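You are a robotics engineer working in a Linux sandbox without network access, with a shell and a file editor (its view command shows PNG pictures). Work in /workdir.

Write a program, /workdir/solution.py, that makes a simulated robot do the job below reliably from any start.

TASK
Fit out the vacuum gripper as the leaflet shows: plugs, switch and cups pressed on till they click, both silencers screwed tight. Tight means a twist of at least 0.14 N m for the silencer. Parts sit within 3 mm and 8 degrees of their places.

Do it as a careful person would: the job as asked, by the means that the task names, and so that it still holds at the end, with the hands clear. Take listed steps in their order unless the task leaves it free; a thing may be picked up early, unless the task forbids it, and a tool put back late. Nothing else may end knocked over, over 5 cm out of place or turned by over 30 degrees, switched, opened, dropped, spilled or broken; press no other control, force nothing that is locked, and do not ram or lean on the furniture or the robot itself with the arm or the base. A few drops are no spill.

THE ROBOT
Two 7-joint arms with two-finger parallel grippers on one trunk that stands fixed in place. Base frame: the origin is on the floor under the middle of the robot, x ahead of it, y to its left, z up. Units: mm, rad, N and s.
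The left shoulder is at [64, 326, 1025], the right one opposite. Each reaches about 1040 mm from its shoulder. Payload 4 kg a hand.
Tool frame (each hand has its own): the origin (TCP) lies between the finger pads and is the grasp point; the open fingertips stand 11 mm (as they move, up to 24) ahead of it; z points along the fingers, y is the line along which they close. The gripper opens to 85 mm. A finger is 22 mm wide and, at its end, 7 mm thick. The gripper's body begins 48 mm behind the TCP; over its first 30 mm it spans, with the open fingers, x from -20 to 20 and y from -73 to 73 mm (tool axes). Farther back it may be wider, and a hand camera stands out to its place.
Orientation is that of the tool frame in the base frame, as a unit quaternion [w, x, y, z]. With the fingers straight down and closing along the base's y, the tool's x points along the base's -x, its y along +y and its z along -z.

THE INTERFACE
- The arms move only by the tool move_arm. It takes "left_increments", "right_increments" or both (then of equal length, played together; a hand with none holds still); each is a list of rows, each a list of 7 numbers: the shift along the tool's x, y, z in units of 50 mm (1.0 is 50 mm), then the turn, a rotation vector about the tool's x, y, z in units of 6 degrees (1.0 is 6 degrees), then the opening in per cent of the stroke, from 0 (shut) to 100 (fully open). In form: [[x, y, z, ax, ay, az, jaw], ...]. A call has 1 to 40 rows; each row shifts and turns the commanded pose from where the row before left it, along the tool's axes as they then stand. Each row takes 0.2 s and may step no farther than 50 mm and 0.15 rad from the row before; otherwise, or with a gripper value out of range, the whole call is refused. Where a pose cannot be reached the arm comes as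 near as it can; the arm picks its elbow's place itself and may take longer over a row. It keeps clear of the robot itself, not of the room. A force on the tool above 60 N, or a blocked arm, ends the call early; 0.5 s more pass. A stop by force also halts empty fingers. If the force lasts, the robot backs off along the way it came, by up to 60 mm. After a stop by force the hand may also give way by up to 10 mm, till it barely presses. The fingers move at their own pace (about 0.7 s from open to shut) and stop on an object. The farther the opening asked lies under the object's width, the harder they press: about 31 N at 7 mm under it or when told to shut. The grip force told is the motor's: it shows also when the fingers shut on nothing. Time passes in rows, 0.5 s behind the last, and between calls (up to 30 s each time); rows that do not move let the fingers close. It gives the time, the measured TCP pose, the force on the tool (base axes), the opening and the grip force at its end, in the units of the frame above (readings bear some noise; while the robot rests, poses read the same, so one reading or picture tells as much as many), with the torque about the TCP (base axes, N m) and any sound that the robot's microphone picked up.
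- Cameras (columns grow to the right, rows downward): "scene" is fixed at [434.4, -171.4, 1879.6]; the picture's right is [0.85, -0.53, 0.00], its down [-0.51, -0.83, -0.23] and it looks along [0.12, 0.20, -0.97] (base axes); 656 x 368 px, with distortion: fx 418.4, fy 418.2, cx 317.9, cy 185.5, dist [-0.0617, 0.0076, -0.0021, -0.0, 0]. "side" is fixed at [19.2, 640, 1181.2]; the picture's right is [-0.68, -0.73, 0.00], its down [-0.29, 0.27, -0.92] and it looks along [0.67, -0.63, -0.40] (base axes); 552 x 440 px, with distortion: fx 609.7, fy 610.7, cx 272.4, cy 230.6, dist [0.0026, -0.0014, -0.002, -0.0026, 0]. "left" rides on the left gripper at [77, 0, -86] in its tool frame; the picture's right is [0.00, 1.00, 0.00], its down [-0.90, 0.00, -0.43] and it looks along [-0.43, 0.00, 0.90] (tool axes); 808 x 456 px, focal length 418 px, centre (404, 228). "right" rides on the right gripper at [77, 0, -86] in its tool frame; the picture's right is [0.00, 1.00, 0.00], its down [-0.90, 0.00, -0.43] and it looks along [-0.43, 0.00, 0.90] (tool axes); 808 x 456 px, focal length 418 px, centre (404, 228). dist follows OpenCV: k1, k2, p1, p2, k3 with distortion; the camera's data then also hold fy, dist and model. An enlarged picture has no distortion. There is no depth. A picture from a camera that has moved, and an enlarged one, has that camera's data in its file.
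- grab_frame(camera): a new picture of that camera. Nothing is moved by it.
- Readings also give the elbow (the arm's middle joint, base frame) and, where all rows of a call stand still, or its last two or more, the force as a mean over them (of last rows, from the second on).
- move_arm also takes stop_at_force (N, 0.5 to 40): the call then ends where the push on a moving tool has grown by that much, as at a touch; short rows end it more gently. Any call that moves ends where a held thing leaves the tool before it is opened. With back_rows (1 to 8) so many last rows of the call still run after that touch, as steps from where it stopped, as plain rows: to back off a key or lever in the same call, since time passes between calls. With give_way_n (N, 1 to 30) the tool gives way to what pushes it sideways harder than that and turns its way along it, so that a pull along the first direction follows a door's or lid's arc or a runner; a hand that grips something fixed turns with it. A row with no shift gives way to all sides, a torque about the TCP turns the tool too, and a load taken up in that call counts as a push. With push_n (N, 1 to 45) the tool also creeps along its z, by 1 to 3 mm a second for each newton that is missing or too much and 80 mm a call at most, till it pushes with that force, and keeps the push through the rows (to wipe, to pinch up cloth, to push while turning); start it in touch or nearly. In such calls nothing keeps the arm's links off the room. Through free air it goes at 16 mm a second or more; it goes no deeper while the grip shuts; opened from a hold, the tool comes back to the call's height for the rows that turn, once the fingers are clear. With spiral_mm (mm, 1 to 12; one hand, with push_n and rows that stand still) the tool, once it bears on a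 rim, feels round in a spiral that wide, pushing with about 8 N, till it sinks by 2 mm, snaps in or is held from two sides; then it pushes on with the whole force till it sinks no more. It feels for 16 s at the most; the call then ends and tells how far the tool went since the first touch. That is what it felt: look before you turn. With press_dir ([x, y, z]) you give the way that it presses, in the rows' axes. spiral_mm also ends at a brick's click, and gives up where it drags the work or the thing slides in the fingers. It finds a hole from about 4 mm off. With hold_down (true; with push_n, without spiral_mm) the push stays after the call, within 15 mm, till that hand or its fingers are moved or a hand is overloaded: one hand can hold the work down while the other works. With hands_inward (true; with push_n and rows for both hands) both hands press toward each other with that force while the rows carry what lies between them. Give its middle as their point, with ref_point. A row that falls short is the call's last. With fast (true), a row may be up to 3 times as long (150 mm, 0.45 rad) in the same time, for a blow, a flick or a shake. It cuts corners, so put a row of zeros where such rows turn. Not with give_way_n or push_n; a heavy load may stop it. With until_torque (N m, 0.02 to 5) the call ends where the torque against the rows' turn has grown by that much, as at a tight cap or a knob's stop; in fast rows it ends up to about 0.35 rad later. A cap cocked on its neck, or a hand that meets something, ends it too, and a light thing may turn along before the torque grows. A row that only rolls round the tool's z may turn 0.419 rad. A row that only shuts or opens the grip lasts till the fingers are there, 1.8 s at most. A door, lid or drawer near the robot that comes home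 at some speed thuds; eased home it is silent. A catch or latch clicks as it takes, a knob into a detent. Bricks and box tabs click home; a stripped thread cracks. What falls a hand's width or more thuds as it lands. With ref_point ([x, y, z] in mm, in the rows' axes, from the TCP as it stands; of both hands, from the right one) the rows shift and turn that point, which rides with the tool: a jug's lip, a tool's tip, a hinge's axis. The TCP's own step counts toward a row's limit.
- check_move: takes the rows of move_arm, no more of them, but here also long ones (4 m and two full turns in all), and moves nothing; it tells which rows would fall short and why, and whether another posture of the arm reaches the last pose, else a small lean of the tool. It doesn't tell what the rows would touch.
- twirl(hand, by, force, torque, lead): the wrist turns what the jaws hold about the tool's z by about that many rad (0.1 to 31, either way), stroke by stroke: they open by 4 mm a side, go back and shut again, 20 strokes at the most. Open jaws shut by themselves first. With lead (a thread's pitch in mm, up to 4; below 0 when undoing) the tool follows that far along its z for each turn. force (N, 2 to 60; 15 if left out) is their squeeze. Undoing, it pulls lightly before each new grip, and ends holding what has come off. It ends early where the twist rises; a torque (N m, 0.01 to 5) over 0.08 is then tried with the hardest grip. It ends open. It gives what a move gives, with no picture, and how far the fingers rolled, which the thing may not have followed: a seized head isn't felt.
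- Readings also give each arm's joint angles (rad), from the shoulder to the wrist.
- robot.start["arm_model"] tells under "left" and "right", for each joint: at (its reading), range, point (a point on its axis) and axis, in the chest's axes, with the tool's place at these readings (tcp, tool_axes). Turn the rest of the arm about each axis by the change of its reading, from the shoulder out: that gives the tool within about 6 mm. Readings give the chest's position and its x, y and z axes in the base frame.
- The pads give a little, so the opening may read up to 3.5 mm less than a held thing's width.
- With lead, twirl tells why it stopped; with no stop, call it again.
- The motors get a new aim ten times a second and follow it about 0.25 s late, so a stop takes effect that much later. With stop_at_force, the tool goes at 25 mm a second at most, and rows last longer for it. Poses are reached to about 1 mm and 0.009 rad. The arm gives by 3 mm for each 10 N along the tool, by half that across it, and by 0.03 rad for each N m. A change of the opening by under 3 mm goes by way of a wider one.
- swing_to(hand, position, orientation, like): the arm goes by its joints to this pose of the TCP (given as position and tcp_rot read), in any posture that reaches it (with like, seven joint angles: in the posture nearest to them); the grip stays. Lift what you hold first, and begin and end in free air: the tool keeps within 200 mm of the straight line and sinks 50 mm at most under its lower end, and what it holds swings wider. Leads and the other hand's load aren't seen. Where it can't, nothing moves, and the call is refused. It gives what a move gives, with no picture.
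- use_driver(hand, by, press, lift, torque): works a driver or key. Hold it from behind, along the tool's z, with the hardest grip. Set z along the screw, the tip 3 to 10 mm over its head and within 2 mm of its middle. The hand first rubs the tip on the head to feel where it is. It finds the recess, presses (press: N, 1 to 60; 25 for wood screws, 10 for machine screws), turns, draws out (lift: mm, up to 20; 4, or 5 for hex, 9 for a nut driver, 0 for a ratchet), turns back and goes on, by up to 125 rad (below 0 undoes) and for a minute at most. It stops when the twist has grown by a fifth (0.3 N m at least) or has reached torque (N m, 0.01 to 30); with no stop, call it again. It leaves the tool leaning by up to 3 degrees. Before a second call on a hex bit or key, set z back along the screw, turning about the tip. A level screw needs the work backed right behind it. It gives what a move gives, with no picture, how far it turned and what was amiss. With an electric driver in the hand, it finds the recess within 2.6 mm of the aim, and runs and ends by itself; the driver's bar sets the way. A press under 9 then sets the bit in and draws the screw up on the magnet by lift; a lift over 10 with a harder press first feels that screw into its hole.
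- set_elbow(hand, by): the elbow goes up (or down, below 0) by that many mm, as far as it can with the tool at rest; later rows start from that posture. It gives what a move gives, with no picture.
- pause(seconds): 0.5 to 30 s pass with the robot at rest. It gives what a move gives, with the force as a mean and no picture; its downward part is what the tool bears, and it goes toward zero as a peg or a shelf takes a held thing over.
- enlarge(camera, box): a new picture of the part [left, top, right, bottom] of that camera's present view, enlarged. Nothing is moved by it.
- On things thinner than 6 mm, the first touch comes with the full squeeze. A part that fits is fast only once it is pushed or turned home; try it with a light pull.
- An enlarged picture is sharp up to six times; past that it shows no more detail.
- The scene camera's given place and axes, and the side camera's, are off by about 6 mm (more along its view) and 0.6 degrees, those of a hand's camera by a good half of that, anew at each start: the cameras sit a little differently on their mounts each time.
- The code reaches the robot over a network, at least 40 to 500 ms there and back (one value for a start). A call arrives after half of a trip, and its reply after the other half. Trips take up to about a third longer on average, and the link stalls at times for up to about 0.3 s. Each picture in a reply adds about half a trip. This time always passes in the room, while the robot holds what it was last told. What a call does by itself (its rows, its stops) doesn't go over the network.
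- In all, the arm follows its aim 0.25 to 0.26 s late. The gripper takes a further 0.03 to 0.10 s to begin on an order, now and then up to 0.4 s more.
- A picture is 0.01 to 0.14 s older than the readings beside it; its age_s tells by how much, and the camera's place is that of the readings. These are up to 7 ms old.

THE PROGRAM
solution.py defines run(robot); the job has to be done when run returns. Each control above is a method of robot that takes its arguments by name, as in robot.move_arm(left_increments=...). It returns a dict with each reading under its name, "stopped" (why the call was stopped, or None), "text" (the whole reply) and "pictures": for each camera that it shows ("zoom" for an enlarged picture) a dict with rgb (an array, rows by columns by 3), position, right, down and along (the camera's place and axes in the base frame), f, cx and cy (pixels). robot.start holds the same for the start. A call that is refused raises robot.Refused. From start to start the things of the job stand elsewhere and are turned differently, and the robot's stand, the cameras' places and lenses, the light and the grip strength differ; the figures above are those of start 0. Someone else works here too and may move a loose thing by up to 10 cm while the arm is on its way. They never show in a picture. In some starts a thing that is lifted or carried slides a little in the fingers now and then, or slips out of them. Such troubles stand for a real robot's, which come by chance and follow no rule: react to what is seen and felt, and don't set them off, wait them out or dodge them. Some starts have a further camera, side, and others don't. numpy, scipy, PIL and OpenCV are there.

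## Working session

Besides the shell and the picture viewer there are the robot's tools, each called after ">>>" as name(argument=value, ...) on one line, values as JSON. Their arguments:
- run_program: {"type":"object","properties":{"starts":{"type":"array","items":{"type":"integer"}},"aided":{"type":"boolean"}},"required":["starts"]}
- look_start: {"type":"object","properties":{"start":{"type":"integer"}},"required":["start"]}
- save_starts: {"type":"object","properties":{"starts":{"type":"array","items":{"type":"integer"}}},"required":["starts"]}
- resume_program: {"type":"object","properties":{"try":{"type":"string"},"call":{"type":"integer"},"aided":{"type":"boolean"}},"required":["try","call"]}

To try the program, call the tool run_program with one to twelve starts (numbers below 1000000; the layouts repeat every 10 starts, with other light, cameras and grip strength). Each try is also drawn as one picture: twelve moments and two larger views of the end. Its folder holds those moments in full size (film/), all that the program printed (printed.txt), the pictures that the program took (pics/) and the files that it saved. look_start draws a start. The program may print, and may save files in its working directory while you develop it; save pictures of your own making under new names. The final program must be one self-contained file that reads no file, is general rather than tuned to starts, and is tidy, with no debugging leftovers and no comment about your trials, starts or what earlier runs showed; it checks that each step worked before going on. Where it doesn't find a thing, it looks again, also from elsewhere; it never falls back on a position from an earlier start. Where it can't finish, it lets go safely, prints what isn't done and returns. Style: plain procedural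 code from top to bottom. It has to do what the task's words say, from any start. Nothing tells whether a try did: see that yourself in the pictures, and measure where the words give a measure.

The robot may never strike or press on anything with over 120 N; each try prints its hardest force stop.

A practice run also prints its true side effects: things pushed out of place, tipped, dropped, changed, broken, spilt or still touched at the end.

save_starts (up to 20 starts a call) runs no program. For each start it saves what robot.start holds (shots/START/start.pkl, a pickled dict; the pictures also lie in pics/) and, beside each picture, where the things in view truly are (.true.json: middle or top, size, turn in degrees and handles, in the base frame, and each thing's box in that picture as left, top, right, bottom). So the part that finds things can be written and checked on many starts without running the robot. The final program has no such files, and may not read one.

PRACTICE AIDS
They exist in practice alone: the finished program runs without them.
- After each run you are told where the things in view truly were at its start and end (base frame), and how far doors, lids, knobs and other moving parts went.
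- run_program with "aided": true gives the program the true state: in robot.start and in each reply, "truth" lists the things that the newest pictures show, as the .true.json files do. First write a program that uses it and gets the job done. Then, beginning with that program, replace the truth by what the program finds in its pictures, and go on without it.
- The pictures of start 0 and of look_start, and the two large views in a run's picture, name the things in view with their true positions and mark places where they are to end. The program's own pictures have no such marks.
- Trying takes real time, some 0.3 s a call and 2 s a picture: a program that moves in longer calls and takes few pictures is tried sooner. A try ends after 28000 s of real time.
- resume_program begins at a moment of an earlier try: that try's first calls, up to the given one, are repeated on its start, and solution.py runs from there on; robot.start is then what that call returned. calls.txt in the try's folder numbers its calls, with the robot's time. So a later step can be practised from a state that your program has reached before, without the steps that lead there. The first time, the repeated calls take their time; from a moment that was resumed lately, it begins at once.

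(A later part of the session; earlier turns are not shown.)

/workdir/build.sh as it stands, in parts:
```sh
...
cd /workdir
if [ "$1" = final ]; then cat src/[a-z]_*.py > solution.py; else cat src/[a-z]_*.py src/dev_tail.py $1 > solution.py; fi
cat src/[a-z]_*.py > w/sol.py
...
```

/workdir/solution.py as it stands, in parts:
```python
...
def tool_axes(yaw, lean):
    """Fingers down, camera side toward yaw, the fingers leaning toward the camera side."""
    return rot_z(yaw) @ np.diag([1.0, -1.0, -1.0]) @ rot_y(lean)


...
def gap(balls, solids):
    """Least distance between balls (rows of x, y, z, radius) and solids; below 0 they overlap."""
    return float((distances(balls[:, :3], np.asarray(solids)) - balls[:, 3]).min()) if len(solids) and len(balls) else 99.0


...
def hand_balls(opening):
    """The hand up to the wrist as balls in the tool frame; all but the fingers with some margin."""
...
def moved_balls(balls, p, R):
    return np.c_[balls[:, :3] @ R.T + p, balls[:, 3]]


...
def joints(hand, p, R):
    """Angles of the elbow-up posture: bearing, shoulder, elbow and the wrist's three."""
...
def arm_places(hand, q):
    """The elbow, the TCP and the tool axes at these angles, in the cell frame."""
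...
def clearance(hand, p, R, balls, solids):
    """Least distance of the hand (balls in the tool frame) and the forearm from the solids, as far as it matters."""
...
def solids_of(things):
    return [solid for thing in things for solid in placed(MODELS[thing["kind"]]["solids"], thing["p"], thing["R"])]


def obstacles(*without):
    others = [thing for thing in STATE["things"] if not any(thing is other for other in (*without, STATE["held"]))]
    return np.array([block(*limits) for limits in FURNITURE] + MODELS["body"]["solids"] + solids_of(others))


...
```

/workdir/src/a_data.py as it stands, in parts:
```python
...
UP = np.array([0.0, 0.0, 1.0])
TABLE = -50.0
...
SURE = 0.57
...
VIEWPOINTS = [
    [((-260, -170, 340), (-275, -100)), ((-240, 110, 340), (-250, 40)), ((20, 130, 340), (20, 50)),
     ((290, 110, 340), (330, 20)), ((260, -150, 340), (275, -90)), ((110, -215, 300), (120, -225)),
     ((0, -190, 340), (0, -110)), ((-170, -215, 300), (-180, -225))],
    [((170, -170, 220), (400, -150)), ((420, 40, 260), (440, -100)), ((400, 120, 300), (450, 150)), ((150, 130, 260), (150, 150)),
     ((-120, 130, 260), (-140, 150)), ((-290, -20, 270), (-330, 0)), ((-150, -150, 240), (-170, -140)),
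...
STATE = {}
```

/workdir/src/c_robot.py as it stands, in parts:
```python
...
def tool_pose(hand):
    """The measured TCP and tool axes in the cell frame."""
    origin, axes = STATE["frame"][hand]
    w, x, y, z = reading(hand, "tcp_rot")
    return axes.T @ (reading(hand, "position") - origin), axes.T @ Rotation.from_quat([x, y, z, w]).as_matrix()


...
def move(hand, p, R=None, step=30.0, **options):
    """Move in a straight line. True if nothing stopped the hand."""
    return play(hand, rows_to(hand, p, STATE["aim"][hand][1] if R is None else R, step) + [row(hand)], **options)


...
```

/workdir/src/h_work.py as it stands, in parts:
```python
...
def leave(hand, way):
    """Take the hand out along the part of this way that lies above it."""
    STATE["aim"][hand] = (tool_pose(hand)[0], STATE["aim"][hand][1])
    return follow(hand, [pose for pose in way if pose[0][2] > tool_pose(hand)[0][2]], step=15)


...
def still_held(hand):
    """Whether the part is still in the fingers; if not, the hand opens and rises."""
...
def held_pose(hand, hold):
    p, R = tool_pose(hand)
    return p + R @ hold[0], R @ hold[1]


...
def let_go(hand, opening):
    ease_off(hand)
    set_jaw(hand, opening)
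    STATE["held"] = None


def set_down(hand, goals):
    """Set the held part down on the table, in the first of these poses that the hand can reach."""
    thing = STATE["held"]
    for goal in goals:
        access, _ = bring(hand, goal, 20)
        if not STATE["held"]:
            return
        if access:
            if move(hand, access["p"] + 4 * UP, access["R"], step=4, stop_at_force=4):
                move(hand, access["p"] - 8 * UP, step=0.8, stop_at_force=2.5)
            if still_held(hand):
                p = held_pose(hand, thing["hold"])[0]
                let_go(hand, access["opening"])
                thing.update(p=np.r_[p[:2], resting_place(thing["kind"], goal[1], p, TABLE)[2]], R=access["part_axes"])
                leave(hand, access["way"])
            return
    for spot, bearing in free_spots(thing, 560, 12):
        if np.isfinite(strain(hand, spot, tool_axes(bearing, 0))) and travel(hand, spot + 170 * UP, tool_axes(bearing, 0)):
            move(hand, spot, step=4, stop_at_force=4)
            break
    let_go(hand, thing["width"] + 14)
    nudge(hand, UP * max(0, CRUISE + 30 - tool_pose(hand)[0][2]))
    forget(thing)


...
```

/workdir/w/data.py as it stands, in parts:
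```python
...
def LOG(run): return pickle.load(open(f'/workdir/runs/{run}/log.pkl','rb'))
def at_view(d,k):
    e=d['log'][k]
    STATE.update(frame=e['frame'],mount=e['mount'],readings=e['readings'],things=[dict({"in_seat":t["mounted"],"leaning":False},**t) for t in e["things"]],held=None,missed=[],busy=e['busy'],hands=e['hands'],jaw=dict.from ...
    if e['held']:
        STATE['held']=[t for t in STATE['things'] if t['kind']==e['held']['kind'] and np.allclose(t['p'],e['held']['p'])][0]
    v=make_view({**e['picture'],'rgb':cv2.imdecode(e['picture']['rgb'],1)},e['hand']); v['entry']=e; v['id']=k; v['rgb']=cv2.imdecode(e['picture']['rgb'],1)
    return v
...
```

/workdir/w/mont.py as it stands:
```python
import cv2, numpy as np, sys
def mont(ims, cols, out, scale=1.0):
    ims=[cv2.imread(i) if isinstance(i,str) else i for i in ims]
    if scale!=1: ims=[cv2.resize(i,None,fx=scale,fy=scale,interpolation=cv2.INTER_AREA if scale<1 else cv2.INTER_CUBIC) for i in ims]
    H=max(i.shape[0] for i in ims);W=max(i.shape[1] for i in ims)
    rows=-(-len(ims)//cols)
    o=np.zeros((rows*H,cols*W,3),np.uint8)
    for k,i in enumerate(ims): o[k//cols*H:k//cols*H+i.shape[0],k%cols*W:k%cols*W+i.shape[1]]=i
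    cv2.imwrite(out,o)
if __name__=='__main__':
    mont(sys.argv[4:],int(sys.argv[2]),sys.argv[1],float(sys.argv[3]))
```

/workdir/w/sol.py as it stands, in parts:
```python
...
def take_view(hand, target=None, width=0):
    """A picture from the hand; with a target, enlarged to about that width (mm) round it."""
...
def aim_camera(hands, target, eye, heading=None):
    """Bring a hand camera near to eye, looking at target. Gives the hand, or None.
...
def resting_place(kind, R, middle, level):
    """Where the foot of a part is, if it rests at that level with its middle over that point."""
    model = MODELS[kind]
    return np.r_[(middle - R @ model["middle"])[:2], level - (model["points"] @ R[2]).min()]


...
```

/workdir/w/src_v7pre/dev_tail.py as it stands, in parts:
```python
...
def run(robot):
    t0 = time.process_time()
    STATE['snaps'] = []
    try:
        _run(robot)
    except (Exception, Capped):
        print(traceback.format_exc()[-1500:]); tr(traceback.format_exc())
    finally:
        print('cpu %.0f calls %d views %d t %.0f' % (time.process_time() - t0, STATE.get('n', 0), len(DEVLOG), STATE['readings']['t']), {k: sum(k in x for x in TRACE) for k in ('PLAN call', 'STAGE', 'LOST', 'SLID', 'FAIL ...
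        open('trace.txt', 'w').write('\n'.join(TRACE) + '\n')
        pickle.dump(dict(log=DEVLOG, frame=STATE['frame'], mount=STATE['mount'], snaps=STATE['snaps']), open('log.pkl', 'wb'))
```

View /workdir/w/o.png

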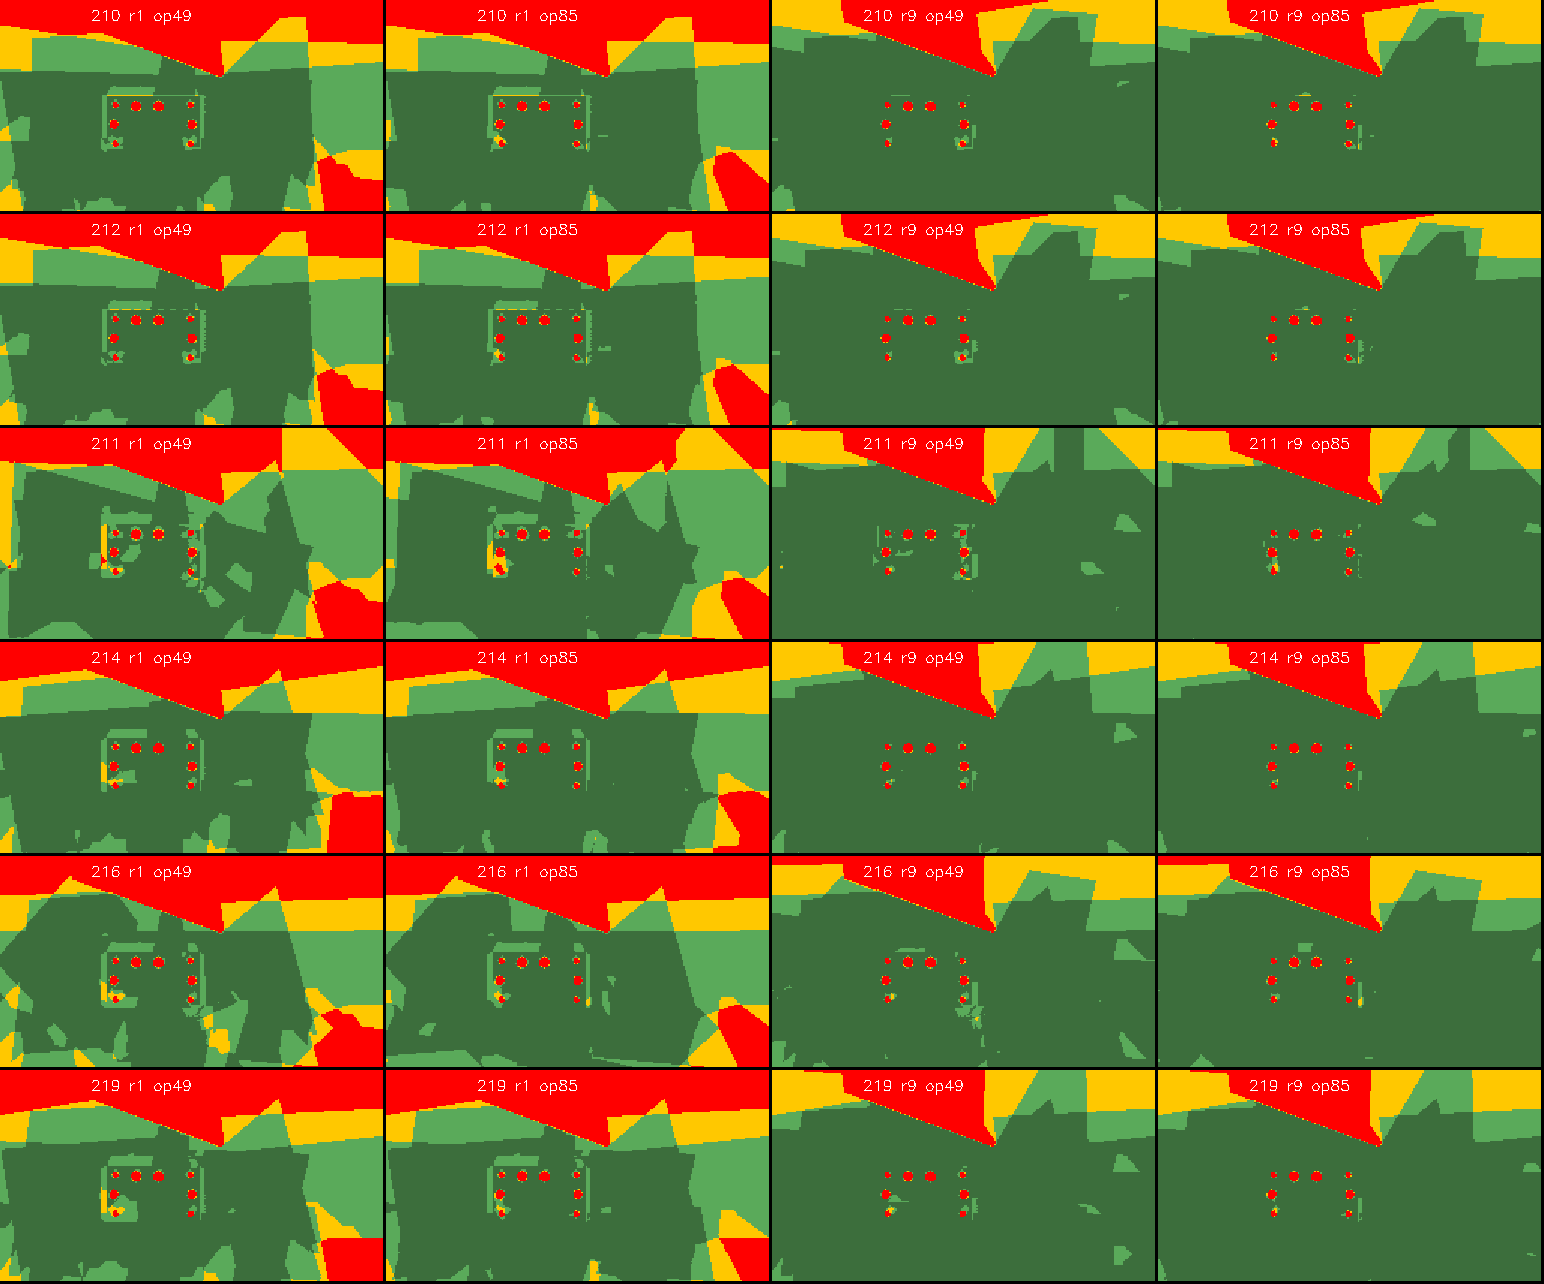

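```bash
cd /workdir && python3 - <<'E'
def sub(f,a,b):
    s=open(f).read(); assert s.count(a)==1,(f,a,s.count(a)); open(f,'w').write(s.replace(a,b))
sub('src/h_work.py','''    """Set the held part down on the table, in the first of these poses that the hand can reach."""''','''    """Set the held part down on the table, in the first of these poses that the hand can reach and finds free."""''')
sub('src/h_work.py','''        if not STATE["held"]:
            return
        if access:
            if move(hand, access["p"] + 4 * UP, access["R"], step=4, stop_at_force=4):
                move(hand, access["p"] - 8 * UP, step=0.8, stop_at_force=2.5)
            if still_held(hand):
                p = held_pose(hand, thing["hold"])[0]
                let_go(hand, access["opening"])
                thing.update(p=np.r_[p[:2], resting_place(thing["kind"], goal[1], p, TABLE)[2]], R=access["part_axes"])
                leave(hand, access["way"])
            return
''','''        if access and move(hand, access["p"] + 4 * UP, access["R"], step=4, stop_at_force=4):
            move(hand, access["p"] - 8 * UP, step=0.8, stop_at_force=2.5)
        if access and still_held(hand):
            if np.linalg.norm(tool_pose(hand)[0] - access["p"]) < 16:
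                p = held_pose(hand, thing["hold"])[0]
                let_go(hand, access["opening"])
                thing.update(p=np.r_[p[:2], resting_place(thing["kind"], goal[1], p, TABLE)[2]], R=access["part_axes"])
            leave(hand, access["way"])
        if not STATE["held"]:
            return
''')
sub('src/dev_tail.py','''        open('trace.txt', 'w')''','''        import resource; print('peak MB', resource.getrusage(resource.RUSAGE_SELF).ru_maxrss // 1024, resource.getrlimit(resource.RLIMIT_AS), resource.getrlimit(resource.RLIMIT_DATA), resource.getrlimit(resource.RLIMIT_CPU))
        open('trace.txt', 'w')''')
E
grep -il "memory" runs/*/printed.txt | head; cat >> w/deep.py <<'E'
_survey = survey
def survey(views, refit=False):
    global SURE
    if not refit: return _survey(views)
    views = list(views)
    for eye, target in VIEWPOINTS[1] + VIEWPOINTS[2]:
        hand = aim_camera(STATE['hands'], np.array([*target, TABLE]), np.array(eye, float))
        if hand: views.append(take_view(hand))
    _survey(views, True)
E
./build.sh w/deep.py
```

```text
longest line 151
```

>>> run_program(starts=[172,182,174,178], aided=true)

```text
start 172: the program ran to its end; ended at 1197 s after 449 calls; force stops 0; side effects: none; picture: runs/029_start172/film.png
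truly, at the start (base frame, mm): spacer sleeve middle [773.0, 308.0, 755.0], turned 21.0 degrees; spacer sleeve middle [542.0, 278.0, 755.0], turned 0.0 degrees; spacer sleeve middle [578.0, -294.0, 755.0], turned 124.0 degrees; spacer sleeve middle [664.0, -442.0, 755.0], turned -94.0 degrees; pump cartridge middle [757.0, 190.0, 772.0], turned -134.0 degrees; locating pin middle [519.0, -12.0, 763.0], turned 87.0 degrees; pump cartridge middle [616.0, 344.0, 766.0], turned 85.0 degrees; locating pin middle [601.0, 265.0, 763.0], turned 90.0 degrees; suction cup middle [605.0, 57.0, 757.0], turned 75.0 degrees; suction cup middle [620.0, -65.0, 757.0], turned -116.0 degrees; suction cup middle [720.0, -415.0, 757.0], turned 77.0 degrees; suction cup middle [542.0, -177.0, 757.0], turned 38.0 degrees; silencer middle [538.0, 70.0, 762.0], turned 49.0 degrees; blanking plug middle [629.0, 9.0, 755.0], turned 95.0 degrees; silencer middle [805.0, -366.0, 762.0], turned 57.0 degrees; blanking plug middle [612.0, -378.0, 755.0], turned 6.0 degrees
truly, at the end (base frame, mm): spacer sleeve middle [773.0, 308.0, 755.0], turned 21.0 degrees; spacer sleeve middle [542.0, 278.0, 755.0], turned 0.0 degrees; spacer sleeve middle [578.0, -294.0, 755.0], turned 124.0 degrees; spacer sleeve middle [664.0, -442.0, 755.0], turned -94.0 degrees; pump cartridge middle [757.0, 190.0, 772.0], turned -134.0 degrees; locating pin middle [519.0, -12.0, 763.0], turned 87.0 degrees; pump cartridge middle [558.0, -20.0, 766.0], turned 26.0 degrees; locating pin middle [601.0, 265.0, 763.0], turned 90.0 degrees; suction cup middle [605.0, 57.0, 757.0], turned 75.0 degrees; suction cup middle [620.0, -65.0, 757.0], turned -116.0 degrees; suction cup middle [720.0, -415.0, 757.0], turned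 77.0 degrees; suction cup middle [525.0, -273.0, 755.0], turned 7.0 degrees; silencer middle [560.0, -135.0, 762.0], turned 11.0 degrees; blanking plug middle [629.0, 9.0, 755.0], turned 95.0 degrees; silencer middle [805.0, -366.0, 762.0], turned 57.0 degrees; blanking plug middle [559.0, 143.0, 755.0], turned 75.0 degrees
cartridge fetched (0, -57)
silencer fetched (0, 64)
plug fetched (0, 64)
Not done: plug, plug, switch, pin, pin, cartridge, cartridge, silencer, silencer, sleeve, sleeve, sleeve, sleeve, cup, cup, cup, cup
cpu 277 calls 447 views 108 t 1196 {'>> things': 10}
peak MB 423 (-1, -1) (-1, -1) (-1, -1)

start 182: the program ran to its end; ended at 1153 s after 430 calls; force stops 0; side effects: none; picture: runs/029_start182/film.png
truly, at the start (base frame, mm): spacer sleeve middle [773.0, 308.0, 755.0], turned 21.0 degrees; spacer sleeve middle [542.0, 278.0, 755.0], turned 0.0 degrees; spacer sleeve middle [578.0, -294.0, 755.0], turned 124.0 degrees; spacer sleeve middle [664.0, -442.0, 755.0], turned -94.0 degrees; pump cartridge middle [758.0, 190.0, 772.0], turned -134.0 degrees; locating pin middle [519.0, -12.0, 763.0], turned 87.0 degrees; pump cartridge middle [616.0, 344.0, 766.0], turned 85.0 degrees; locating pin middle [601.0, 264.0, 763.0], turned 90.0 degrees; suction cup middle [605.0, 57.0, 757.0], turned 75.0 degrees; suction cup middle [620.0, -65.0, 757.0], turned -116.0 degrees; suction cup middle [720.0, -415.0, 757.0], turned 77.0 degrees; suction cup middle [542.0, -177.0, 757.0], turned 38.0 degrees; silencer middle [539.0, 70.0, 762.0], turned 49.0 degrees; blanking plug middle [629.0, 8.0, 755.0], turned 95.0 degrees; silencer middle [805.0, -366.0, 762.0], turned 57.0 degrees; blanking plug middle [612.0, -379.0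, 755.0], turned 6.0 degrees
truly, at the end (base frame, mm): spacer sleeve middle [773.0, 308.0, 755.0], turned 21.0 degrees; spacer sleeve middle [542.0, 278.0, 755.0], turned 0.0 degrees; spacer sleeve middle [578.0, -294.0, 755.0], turned 124.0 degrees; spacer sleeve middle [664.0, -442.0, 755.0], turned -94.0 degrees; pump cartridge middle [758.0, 190.0, 772.0], turned -134.0 degrees; locating pin middle [519.0, -12.0, 763.0], turned 87.0 degrees; pump cartridge middle [616.0, 344.0, 766.0], turned 85.0 degrees; locating pin middle [559.0, 165.0, 763.0], turned 56.0 degrees; suction cup middle [605.0, 57.0, 757.0], turned 75.0 degrees; suction cup middle [620.0, -65.0, 757.0], turned -116.0 degrees; suction cup middle [720.0, -415.0, 757.0], turned 77.0 degrees; suction cup middle [542.0, -177.0, 757.0], turned 38.0 degrees; silencer middle [539.0, 70.0, 762.0], turned 49.0 degrees; blanking plug middle [598.0, 226.0, 755.0], turned 85.0 degrees; silencer middle [558.0, -95.0, 762.0], turned 52.0 degrees; blanking plug middle [612.0, -379.0, 755.0], turned 6.0 degrees
silencer fetched (0, 64)
pin fetched (0, -53)
plug fetched (0, -53)
Not done: plug, plug, switch, pin, pin, cartridge, cartridge, silencer, silencer, sleeve, sleeve, sleeve, sleeve, cup, cup, cup, cup
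cpu 186 calls 429 views 107 t 1153 {'SLID': 1, '>> things': 10}
peak MB 422 (-1, -1) (-1, -1) (-1, -1)

start 174: the program ran to its end; ended at 1006 s after 413 calls; force stops 0; side effects: none; picture: runs/029_start174/film.png
truly, at the start (base frame, mm): spacer sleeve middle [712.0, -186.0, 755.0], turned -2.0 degrees; spacer sleeve middle [889.0, -466.0, 755.0], turned -61.0 degrees; spacer sleeve middle [535.0, -736.0, 755.0], turned 28.0 degrees; spacer sleeve middle [442.0, -532.0, 755.0], turned 22.0 degrees; pump cartridge middle [544.0, -423.0, 766.0], turned -10.0 degrees; locating pin middle [766.0, -463.0, 763.0], turned -2.0 degrees; pump cartridge middle [565.0, -328.0, 766.0], turned -59.0 degrees; locating pin middle [792.0, -373.0, 769.0], turned 106.0 degrees; suction cup middle [646.0, -305.0, 757.0], turned -70.0 degrees; suction cup middle [501.0, -510.0, 757.0], turned -149.0 degrees; suction cup middle [408.0, -837.0, 757.0], turned 21.0 degrees; suction cup middle [387.0, -573.0, 757.0], turned 47.0 degrees; silencer middle [783.0, -280.0, 762.0], turned 144.0 degrees; blanking plug middle [435.0, -469.0, 755.0], turned -85.0 degrees; silencer middle [514.0, -847.0, 762.0], turned -109.0 degrees; blanking plug middle [327.0, -527.0, 755.0], turned -95.0 degrees
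truly, at the end (base frame, mm): spacer sleeve middle [712.0, -186.0, 755.0], turned -2.0 degrees; spacer sleeve middle [428.0, -874.0, 755.0], turned 34.0 degrees; spacer sleeve middle [535.0, -736.0, 755.0], turned 28.0 degrees; spacer sleeve middle [442.0, -532.0, 755.0], turned 22.0 degrees; pump cartridge middle [527.0, -406.0, 766.0], turned -19.0 degrees; locating pin middle [766.0, -463.0, 763.0], turned -2.0 degrees; pump cartridge middle [565.0, -328.0, 766.0], turned -59.0 degrees; locating pin middle [792.0, -373.0, 769.0], turned 106.0 degrees; suction cup middle [646.0, -305.0, 757.0], turned -70.0 degrees; suction cup middle [501.0, -510.0, 757.0], turned -149.0 degrees; suction cup middle [356.0, -804.0, 757.0], turned -22.0 degrees; suction cup middle [387.0, -573.0, 757.0], turned 47.0 degrees; silencer middle [783.0, -280.0, 762.0], turned 144.0 degrees; blanking plug middle [435.0, -469.0, 755.0], turned -85.0 degrees; silencer middle [514.0, -847.0, 762.0], turned -109.0 degrees; blanking plug middle [327.0, -527.0, 755.0], turned -95.0 degrees
cup fetched (0, -53)
sleeve fetched (0, -45)
cartridge fetched (0, -53)
Not done: plug, plug, switch, pin, pin, cartridge, cartridge, silencer, silencer, sleeve, sleeve, sleeve, sleeve, cup, cup, cup, cup
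cpu 255 calls 412 views 109 t 1006 {'>> things': 10}
peak MB 492 (-1, -1) (-1, -1) (-1, -1)

start 178: the program ran to its end; ended at 1101 s after 427 calls; force stops 0; side effects: none; picture: runs/029_start178/film.png
truly, at the start (base frame, mm): spacer sleeve middle [542.0, -270.0, 755.0], turned 15.0 degrees; spacer sleeve middle [618.0, -549.0, 755.0], turned 33.0 degrees; spacer sleeve middle [132.0, -655.0, 755.0], turned 143.0 degrees; spacer sleeve middle [398.0, -803.0, 755.0], turned 55.0 degrees; pump cartridge middle [409.0, -480.0, 766.0], turned 76.0 degrees; locating pin middle [634.0, -305.0, 763.0], turned -143.0 degrees; pump cartridge middle [557.0, -422.0, 772.0], turned 75.0 degrees; locating pin middle [332.0, -608.0, 763.0], turned -150.0 degrees; suction cup middle [344.0, -491.0, 757.0], turned 98.0 degrees; suction cup middle [722.0, -368.0, 757.0], turned -99.0 degrees; suction cup middle [253.0, -643.0, 757.0], turned -70.0 degrees; suction cup middle [200.0, -765.0, 757.0], turned 137.0 degrees; silencer middle [439.0, -377.0, 762.0], turned -172.0 degrees; blanking plug middle [317.0, -891.0, 755.0], turned 87.0 degrees; silencer middle [135.0, -908.0, 762.0], turned -150.0 degrees; blanking plug middle [264.0, -722.0, 761.0], turned -171.0 degrees
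truly, at the end (base frame, mm): spacer sleeve middle [542.0, -270.0, 755.0], turned 15.0 degrees; spacer sleeve middle [618.0, -549.0, 755.0], turned 33.0 degrees; spacer sleeve middle [132.0, -655.0, 755.0], turned 143.0 degrees; spacer sleeve middle [398.0, -803.0, 755.0], turned 55.0 degrees; pump cartridge middle [409.0, -480.0, 766.0], turned 76.0 degrees; locating pin middle [634.0, -305.0, 763.0], turned -143.0 degrees; pump cartridge middle [557.0, -422.0, 772.0], turned 75.0 degrees; locating pin middle [332.0, -608.0, 763.0], turned -150.0 degrees; suction cup middle [344.0, -491.0, 757.0], turned 98.0 degrees; suction cup middle [722.0, -368.0, 757.0], turned -99.0 degrees; suction cup middle [221.0, -894.0, 757.0], turned -115.0 degrees; suction cup middle [200.0, -765.0, 757.0], turned 137.0 degrees; silencer middle [439.0, -377.0, 762.0], turned -172.0 degrees; blanking plug middle [322.0, -879.0, 755.0], turned -98.0 degrees; silencer middle [79.0, -810.0, 762.0], turned -162.0 degrees; blanking plug middle [264.0, -722.0, 761.0], turned -171.0 degrees
cup fetched (0, -49)
plug fetched (0, -45)
silencer fetched (0, -49)
Not done: plug, plug, switch, pin, pin, cartridge, cartridge, silencer, silencer, sleeve, sleeve, sleeve, sleeve, cup, cup, cup, cup
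cpu 167 calls 426 views 115 t 1101 {'FAILED': 1, '>> things': 9}
peak MB 466 (-1, -1) (-1, -1) (-1, -1)
```

```bash
cd /workdir && cp w/solution_v7.py solution.py; grep -n '>> things\|TEST\|heard' runs/029_start172/trace.txt | sed 's/  */ /g; s/\[ /[/g' | python3 -c "
import sys,re
for l in sys.stdin:
    print(l[:25],re.findall(r'cup\[[^\]]*\]L?:[\d.]+',l)) if 'things' in l else print(l.strip()[:200])"; grep -n -B12 -A3 FAILED runs/029_start178/trace.txt | cut -c1-220
```

```text
85:>> things 26 views; mi ['cup[-92 -114]:0.94', 'cup[30 -100]:0.94', 'cup[380 1]:0.85', 'cup[142 -177]:0.83']
86:>> TEST park cartridge [457. -195. -50.] right (0, -57)
129:>> things 8 views; mi ['cup[142 -177]:0.91', 'cup[30 -99]:0.91', 'cup[-92 -114]:0.87', 'cup[380 2]:0.83']
148:>> things 16 views; m ['cup[31 -99]:0.91', 'cup[-92 -114]:0.91', 'cup[142 -177]:0.88', 'cup[380 2]:0.84']
156:>> things 18 views; m ['cup[31 -99]:0.91', 'cup[-92 -114]:0.91', 'cup[142 -177]:0.88', 'cup[380 2]:0.84']
157:>> TEST fetch [461.45 -194.46 -50. ] ('left', (0, -57), (7.94423652233404), [array([-201., -54., 135.])])
183:>> TEST park silencer [500. -193. -50.] left (0, 64)
226:>> things 8 views; mi ['cup[30 -99]:0.91', 'cup[-92 -114]:0.90', 'cup[380 2]:0.82', 'cup[256 -196]L:0.72']
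245:>> things 16 views; m ['cup[31 -99]:0.92', 'cup[-92 -114]:0.92', 'cup[380 2]:0.82', 'cup[254 -197]L:0.63']
253:>> things 18 views; m ['cup[31 -99]:0.92', 'cup[-92 -114]:0.92', 'cup[380 2]:0.82', 'cup[254 -197]L:0.63']
254:>> TEST fetch [501.56 -190.94 -50. ] ('left', (0, 64), (11.303915078522756), [array([-213., -57., 15.]), array([-186., -33., 239.])])
280:>> TEST park plug [514. -191. -50.] right (0, 64)
330:>> things 8 views; mi ['cup[31 -99]:0.89', 'cup[-92 -114]:0.89', 'cup[380 2]:0.82', 'cup[256 -196]L:0.71']
349:>> things 16 views; m ['cup[31 -99]:0.90', 'cup[-92 -114]:0.90', 'cup[380 2]:0.86', 'cup[256 -197]L:0.61']
357:>> things 18 views; m ['cup[31 -99]:0.90', 'cup[-92 -114]:0.90', 'cup[380 2]:0.86', 'cup[254 -199]L:0.56']
358:>> TEST fetch [514.96 -190.98 -50. ] ('right', (0, 64), (11.334363523360656), [array([-130., -75., 12.]), array([-294., -10., 200.])])
389:>> TEST look right
395:>> TEST look left
78-  view 30 call 100
79-  calib 30 [ 0.08  0.15  1.   -0.88 -1.07  2.07 -5.11 -0.31  3.48 -2.92] met 0.61
80->> things 30 views; missing {} lea[-34 155]:0.96 lef[-232  -32]:0.87 rig[149 -30]:0.67 plu[272  84]:0.93 cup[-385    2]:0.93 cup[ -31 -179]:0.90 cup[265 -88]:0.83 car[ -84 -140]:0.77 plu[190 -71]:0.69 cup[ 139 -137]:0
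81->> TEST park pin [ 495. -200.  -50.] right (0, -49)
82-  #101 t280.8 mo r [ -26.8 -208.6  159.5] y90 l12 op 24.2 g0  F [0.2 0.4 0. ] T [-0.01 -0.02  0.02]  
83-  #102 t285.2 sw r [  66.6 -109.4  119.8] y-30 l-49 op 24.2 g0  dq [ 0.02  0.    0.04  0.   -0.01  0.02  0.02]  
84-  view 31 call 104
85->> found True pin [  60.1 -105.2  -50. ] score 0.17 sight 3.78 TRUE-EST [ 0.6  0.6 -1. ] tilt 0
86-  #105 t291.4 mo r [  65.1 -109.    25.5] y-30 l-49 op 24.2 g0  F [-0.1 -0.1  0.1] T [-0.04 -0.05  0.01] {'stop_at_force': 8} 
87-  view 32 call 106
88->> found True pin [  62.8 -107.5  -50. ] score 0.77 sight 1.00 TRUE-EST [-2.1  2.9 -1. ] tilt 0
89-  #107 t293.9 mo r [  67.4 -107.6  120.6] y-30 l-49 op 24.2 g0  F [-0.1  0.3 -0.2] T [-0.01  0.01 -0.02]  
90:>> PICK FAILED
91-  #108 t297.5 sw r [ -58.1 -222.9   96.3] y34 l-11 op 24.2 g0  dq [ 0.01 -0.    0.01  0.   -0.   -0.    0.01]  
92-  #109 t301.0 sw r [-267.7 -182.3  225.8] y85 l36 op 24.2 g0  dq [-0.04  0.   -0.05 -0.    0.01  0.01 -0.01]  
93-  view 33 call 111
```

```bash
cd /workdir && sed -n '157,208p' runs/029_start172/trace.txt | sed 's/  */ /g' | cut -c1-170; cd w; cat > v9.py <<'E'
from data import *
d=LOG('029_start172')
ks=[int(a) for a in sys.argv[1:]]
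ims=[]
for k in ks:
    im=cv2.imdecode(d['log'][k]['picture']['rgb'],1)[...,::-1].copy(); cv2.putText(im,str(k),(8,30),0,1,(0,255,255),2); ims.append(im)
mont(ims,3,'o.png',.6)
E
python3 v9.py 48 49 50 52 53 54 56 57 62
```

```text
>> TEST fetch [ 461.45 -194.46 -50. ] ('left', (0, -57), (7.94423652233404), [array([-201., -54., 135.])])
 #182 t452.3 mo l [ 283.9 -165.3 88.1] y56 l16 op 26.0 g0 F [ 0.1 -0.7 -0.4] T [-0.05 -0.02 0.04] 
 #183 t453.8 sw l [ 291.9 -154.7 207.9] y43 l23 op 26.0 g0 dq [-0.03 0. -0.06 -0. 0.05 -0.03 -0.01] 
 #184 t458.4 sw l [155. -98.2 79.7] y-27 l9 op 26.0 g0 dq [-0. -0. 0. -0. -0.03 0. 0.03] 
 #185 t462.9 sw l [ 246.6 -252.4 127.2] y-165 l-57 op 26.0 g0 dq [-0.01 -0. -0.02 -0. 0.01 0.01 -0. ] 
 view 50 call 187
>> found True cartridge [ 462.6 -196.5 -50. ] score 0.79 sight 1.00 TRUE-EST [-2.3 -0.4 -0. ] tilt 0
 #188 t472.8 mo l [ 395.9 -212.5 30. ] y-165 l-57 op 26.0 g0 F [ 0.4 -0. -0.8] T [0. 0. 0.01] {'stop_at_force': 8} 
 view 51 call 189
>> found True cartridge [ 464.5 -195.7 -50. ] score 0.78 sight 1.00 TRUE-EST [-4.1 -1.3 -0. ] tilt 0
 #190 t474.2 mo l [ 397.6 -213.9 27.1] y-165 l-57 op 26.0 g0 F [ 0.3 -0.4 -0.9] T [ 0.01 0.02 -0.01] 
 #191 t478.5 mo l [ 449.7 -201.4 -10.5] y-165 l-57 op 26.0 g0 F [ 0.5 -0.5 0.5] T [0.04 0.03 0. ] {'stop_at_force': 8} 
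 #192 t479.6 mo l [ 450. -199.8 -8.2] y-165 l-57 op 26.0 g0 F [-0.2 -0.7 -0.1] T [0.02 0.03 0.03] 
 #193 t480.7 mo l [ 450. -199.9 -8.3] y-165 l-57 op 13.4 g23 F [-0.2 0.6 -0.4] T [ 0.02 -0.01 0. ] 
 view 52 call 195
 #196 t486.5 mo l [ 248.5 -254.9 128. ] y-165 l-57 op 13.4 g23 F [ 0. 0.2 -0.2] T [ 0.01 -0. -0.03] 
 #197 t488.5 sw l [ 254.3 -249.7 237.5] y-164 l-64 op 13.4 g22 dq [-0.02 -0. -0.02 -0. -0. 0.01 0.01] 
 #198 t493.8 sw l [145.6 -66.3 125.5] y-98 l-46 op 13.4 g23 dq [ 0.01 -0. 0.01 0. -0.01 -0.01 0. ] 
 #199 t498.0 sw l [ -6.4 -167.5 126. ] y-28 l-57 op 13.4 g23 dq [ 0. -0. 0.02 0. -0.02 -0.01 0. ] 
 #200 t503.5 mo l [ -4.8 -165.1 10.8] y-28 l-57 op 13.4 g22 F [-1.2 -1. -0.3] T [0. 0.05 0. ] {'stop_at_force': 5} 
 view 53 call 202
>> hold n90 0.75 TRUE-EST [ 3.6 -2.2 0.9] tilt 0
 #203 t507.6 mo l [ -5.5 -167. -5. ] y-28 l-57 op 13.4 g23 F [-0.9 -0.2 0. ] T [ 0.02 0.03 -0.02] {'stop_at_force': 4} 
 #204 t510.3 mo l [ -6.4 -167.5 -9. ] y-28 l-57 op 13.4 g23 F [0. 0.5 1. ] T [ 0.03 0.02 -0.02] {'stop_at_force': 2.5} {'stopped': 'row 10 (left hand): TOUCH'}
 #205 t511.4 mo l [ -6.4 -167.5 -9.1] y-28 l-57 op 26.7 g0 F [ 0.1 -0.6 -0.8] T [ 0.01 0.02 -0.03] 
 #206 t514.3 mo l [ -5.5 -167.1 127.7] y-28 l-57 op 26.7 g0 F [-0.5 -0.8 0.1] T [-0. -0.04 0.01] 
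>> TEST park silencer [ 500. -193. -50.] left (0, 64)
 #207 t524.3 mo l [ -5.4 -167. 127.5] y-28 l-57 op 40.8 g0 F [ 0.8 0.5 -0.4] T [ 0.01 -0.01 0.01] 
 #208 t525.5 sw l [ 2.9 -161.8 214.1] y-28 l-52 op 40.8 g0 dq [ 0.01 0. 0.04 -0.01 -0.03 -0.01 0.02] 
 #209 t529.2 sw l [ 152.2 -253.1 21.8] y-18 l-2 op 40.8 g0 dq [-0.01 0. -0.02 -0. 0.02 0.01 -0.01] 
 #210 t532.8 sw l [ 185.8 -267.3 27.9] y32 l38 op 40.8 g0 dq [ 0. 0. 0.01 -0. 0.13 0.01 -0.14] 
 #211 t536.4 sw l [-105.3 -190.3 120.8] y90 l64 op 40.8 g0 dq [ 0.01 -0. 0.03 0. 0.01 0.02 -0.01] 
 view 54 call 213
>> found True silencer [-105. -181.3 -50. ] score 0.82 sight 1.00 TRUE-EST [-0.6 -0.8 -0. ] tilt 0
 #214 t542.9 mo l [-105.5 -191.9 22. ] y90 l64 op 40.8 g0 F [-1.3 -0.3 0.2] T [ 0.02 -0. 0. ] {'stop_at_force': 8} 
 view 55 call 215
>> found True silencer [-105.3 -181.6 -50. ] score 0.82 sight 1.00 TRUE-EST [-0.3 -0.5 -0. ] tilt 0
 #216 t546.0 mo l [-105.4 -190.8 -13.6] y90 l64 op 40.2 g0 F [-0.5 0.2 0. ] T [ 0.02 -0.02 0.02] {'stop_at_force': 8} 
 #217 t547.1 mo l [-105.4 -190.8 -13.2] y90 l64 op 29.1 g22 F [ 0.4 0.3 -0.1] T [-0.03 -0.01 0. ] 
 view 56 call 219
 #220 t551.3 mo l [-105.6 -191.5 120.9] y90 l64 op 29.1 g23 F [-0.1 0.1 0.6] T [-0.02 -0.05 -0.01] 
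 #221 t557.2 sw l [ 305.4 -228.9 225.6] y16 l77 op 29.1 g23 dq [-0.04 0. -0.05 -0. -0. 0.02 0.03] 
 #222 t567.2 mo l [ 281. -252.4 0.4] y15 l64 op 29.1 g23 F [ 0.1 -0. 0.3] T [0. 0.02 0.01] {'stop_at_force': 5} 
 #223 t573.7 mo l [ 415.1 -215. -8.5] y15 l64 op 29.1 g23 F [-0.2 0.5 -0.2] T [-0.02 0.03 -0.01] {'stop_at_force': 5} 
 view 57 call 225
>> hold n90 0.90 TRUE-EST [ 0.4 -0.2 -0. ] tilt 0
 #226 t580.1 mo l [ 491.9 -196.2 -8.5] y15 l64 op 29.1 g23 F [ 0.3 -0.7 0.5] T [0.01 0.02 0.01] {'stop_at_force': 4} 
 #227 t583.0 mo l [ 491.5 -195.9 -13.2] y15 l64 op 29.1 g23 F [-0.2 0.7 1.1] T [ 0.04 -0.03 -0.05] {'stop_at_force': 2.5} {'stopped': 'row 11 (left hand): TOUCH'}
 #228 t584.1 mo l [ 490.4 -196.5 -13.2] y15 l64 op 41.3 g0 F [ 0.4 -0.7 0.5] T [0.02 0.03 0.01] 
 #229 t588.6 mo l [ 279.6 -251.3 2.6] y15 l64 op 41.3 g0 F [-0.5 -0.8 0.5] T [ 0.02 -0.02 0.03] 
 #230 t592.7 mo l [ 305.6 -228.5 224.1] y16 l77 op 41.3 g0 F [-0.1 0.1 -0.1] T [ 0.04 0.01 -0.01] 
 #231 t595.5 sw l [ 50.3 -120.8 217.2] y51 l54 op 41.3 g0 dq [-0.03 -0. -0.03 -0. -0.05 0.01 0.06] 
```

View /workdir/w/o.png

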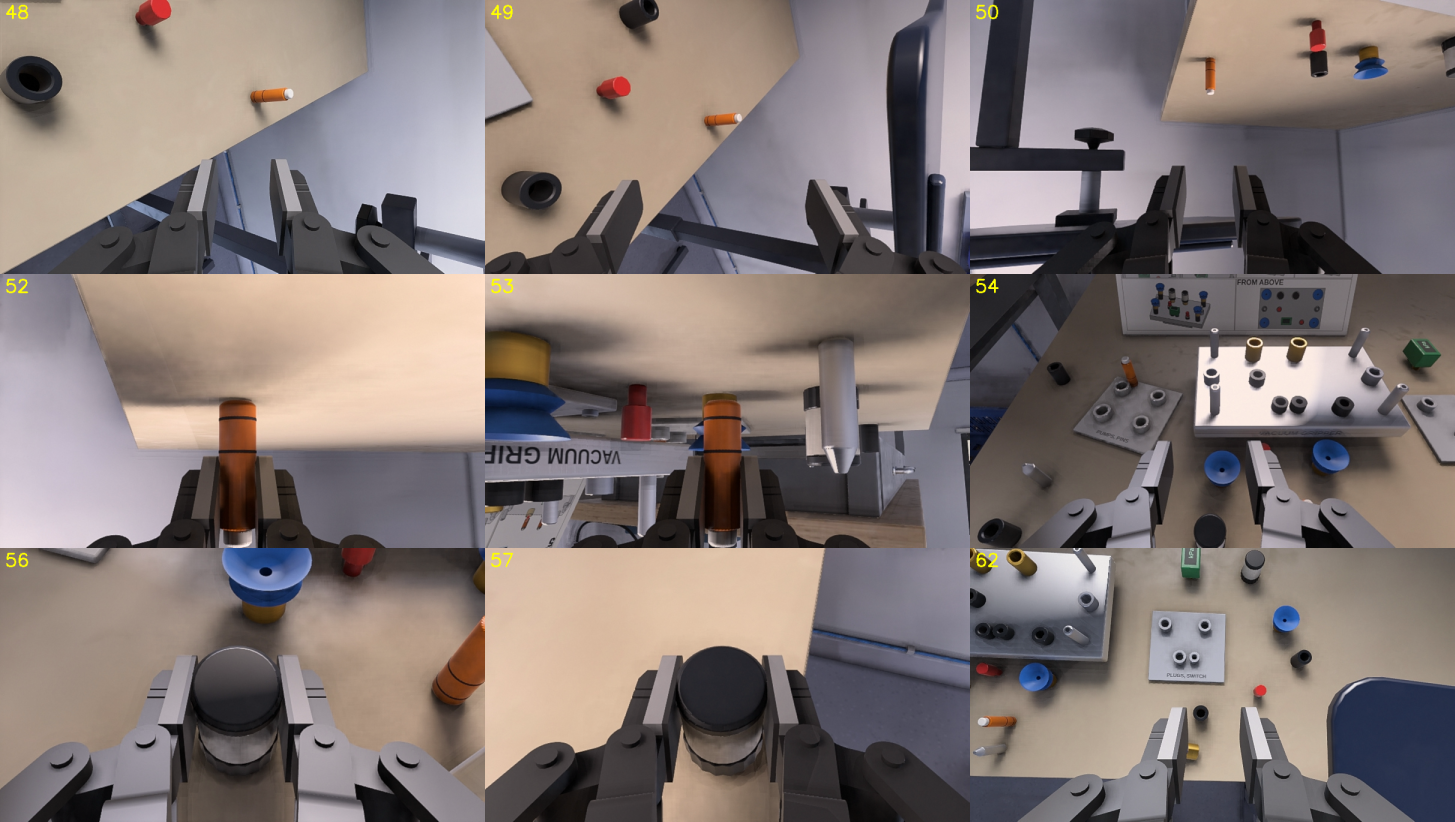

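```bash
cd /workdir; cmp solution.py w/solution_v7.py && echo "solution.py = tested v7"; cd w; cat > v10.py <<'E'
from data import *
d=LOG('029_start172'); at_view(d,54); STATE['held']=None
h='left'
goal=joints(h,*tool_pose(h))
start=joints(h,np.array([-5.4,-167,127.5]),tool_axes(np.radians(-28),np.radians(-57)))-[0,.15,0,0,0,0]
print(start,goal)
balls=hand_balls(40.8); solids=obstacles()
cup=np.array(solids_of([t for t in STATE['things'] if t['kind']=='cup' and abs(t['p'][0]-142)<9]))
for t in np.linspace(0,1,25):
    q=start+t*(goal-start); _,p,R=arm_places(h,q)
    print(round(t,2),q,p.round(),round(clearance(h,p,R,balls,solids)),round(gap(moved_balls(balls,p,R),cup)))
print('flat way')
for p in ([281,-252,0.4],[350,-234,-4],[415,-215,-8.5]):
    p=np.array(p); R=tool_axes(np.radians(15),np.radians(64)); print(p,round(clearance(h,p,R,balls,solids)),round(gap(moved_balls(balls,p,R),cup)))
E
python3 v10.py; grep -n heard ../runs/029_start172/trace.txt | head; sed -n '208,226p' ../runs/029_start172/trace.txt | cut -c1-140
```

```text
solution.py = tested v7
[-1.01  1.06  0.63  0.85  1.83  1.04] [-0.94  0.67  2.27 -1.03 -1.01  0.19]
0.0 [-1.01  1.06  0.63  0.85  1.83  1.04] [   3. -162.  214.] 99 204
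0.04 [-1.01  1.05  0.7   0.77  1.71  1.01] [  21. -162.  181.] 99 182
0.08 [-1.    1.03  0.77  0.69  1.59  0.97] [  39. -167.  149.] 99 164
0.12 [-1.    1.02  0.84  0.62  1.47  0.93] [  59. -176.  119.] 99 129
0.17 [-1.    1.    0.91  0.54  1.35  0.9 ] [  78. -189.   93.] 99 94
0.21 [-0.99  0.98  0.97  0.46  1.24  0.86] [  97. -204.   69.] 99 66
0.25 [-0.99  0.97  1.04  0.38  1.12  0.83] [ 116. -221.   49.] 46 46
0.29 [-0.99  0.95  1.11  0.3   1.    0.79] [ 134. -237.   34.] 36 36
0.33 [-0.98  0.93  1.18  0.22  0.88  0.76] [ 151. -253.   22.] 32 32
0.38 [-0.98  0.92  1.25  0.15  0.76  0.72] [ 167. -267.   14.] 47 43
0.42 [-0.98  0.9   1.32  0.07  0.65  0.69] [ 180. -278.   10.] 44 57
0.46 [-0.98  0.88  1.38 -0.01  0.53  0.65] [ 191. -285.    8.] 72 69
0.5 [-0.97  0.87  1.45 -0.09  0.41  0.61] [ 198. -289.    9.] 74 74
0.54 [-0.97  0.85  1.52 -0.17  0.29  0.58] [ 202. -289.   12.] 75 75
0.58 [-0.97  0.84  1.59 -0.25  0.17  0.54] [ 201. -285.   17.] 73 73
0.62 [-0.96  0.82  1.66 -0.32  0.06  0.51] [ 195. -277.   22.] 71 65
0.67 [-0.96  0.8   1.73 -0.4  -0.06  0.47] [ 184. -267.   28.] 69 53
0.71 [-0.96  0.79  1.79 -0.48 -0.18  0.44] [ 167. -254.   35.] 71 42
0.75 [-0.95  0.77  1.86 -0.56 -0.3   0.4 ] [ 143. -241.   42.] 41 41
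0.79 [-0.95  0.75  1.93 -0.64 -0.42  0.37] [ 114. -227.   50.] 94 53
0.83 [-0.95  0.74  2.   -0.72 -0.53  0.33] [  79. -214.   60.] 87 63
0.88 [-0.95  0.72  2.07 -0.79 -0.65  0.29] [  39. -203.   71.] 83 87
0.92 [-0.94  0.7   2.14 -0.87 -0.77  0.26] [  -6. -195.   85.] 95 127
0.96 [-0.94  0.69  2.2  -0.95 -0.89  0.22] [ -54. -191.  101.] 99 176
1.0 [-0.94  0.67  2.27 -1.03 -1.01  0.19] [-105. -190.  120.] 99 225
flat way
[ 281.  -252.     0.4] 32 52
[ 350 -234   -4] 27 74
[ 415.  -215.    -8.5] 7 92
  #231 t595.5 sw l [  50.3 -120.8  217.2] y51 l54 op 41.3 g0  dq [-0.03 -0.   -0.03 -0.   -0.05  0.01  0.06]  
  #232 t598.2 sw l [-262.  -182.6  225. ] y96 l36 op 40.9 g0  dq [ 0.   -0.    0.01  0.   -0.   -0.    0.01]  
  view 58 call 234
  #235 t604.5 sw l [-248.4   58.7  237. ] y81 l15 op 40.9 g0  dq [-0.   -0.   -0.    0.01  0.01 -0.   -0.01]  
  view 59 call 237
  #238 t609.4 sw l [ -6.6  24.3 230.4] y91 l24 op 41.0 g0  dq [ 0.01 -0.    0.03  0.01 -0.03 -0.01  0.01]  
  view 60 call 240
  #241 t614.4 sw l [-540.4 -299.2  344.3] y116 l6 op 41.0 g0  dq [ 0.05  0.    0.06 -0.   -0.01 -0.    0.02]  
  #242 t617.9 sw r [298.5  54.2 239.9] y87 l13 op 25.8 g0  dq [ 0.    0.    0.02 -0.   -0.02 -0.    0.01]  
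  view 61 call 244
  #245 t624.2 sw r [ 265.5 -165.5  225.3] y92 l34 op 25.8 g0  dq [-0.01  0.   -0.01 -0.01 -0.    0.01  0.  ]  
  view 62 call 247
  #248 t627.8 sw r [ 116.8 -250.4  190.7] y97 l24 op 25.8 g0  dq [-0.01  0.   -0.01  0.    0.01 -0.   -0.  ]  
  view 63 call 250
  #251 t632.3 sw r [  -1.2 -198.9  224.8] y88 l37 op 25.8 g0  dq [ 0.03  0.    0.04 -0.01 -0.02 -0.    0.02]  
  view 64 call 253
  #254 t635.9 sw r [-171.8 -250.   189.9] y92 l24 op 25.8 g0  dq [-0.01  0.   -0.01 -0.01  0.01  0.01 -0.  ]  
  view 65 call 256
>> things 8 views; missing {'silencer': 1} lea[-62 170]:0.97 lef[-219  -13]:0.84 rig[235 -38]:0.71 cup[ 30 -99]:0.91 cup[ -92 -114]:0.90 cup
```

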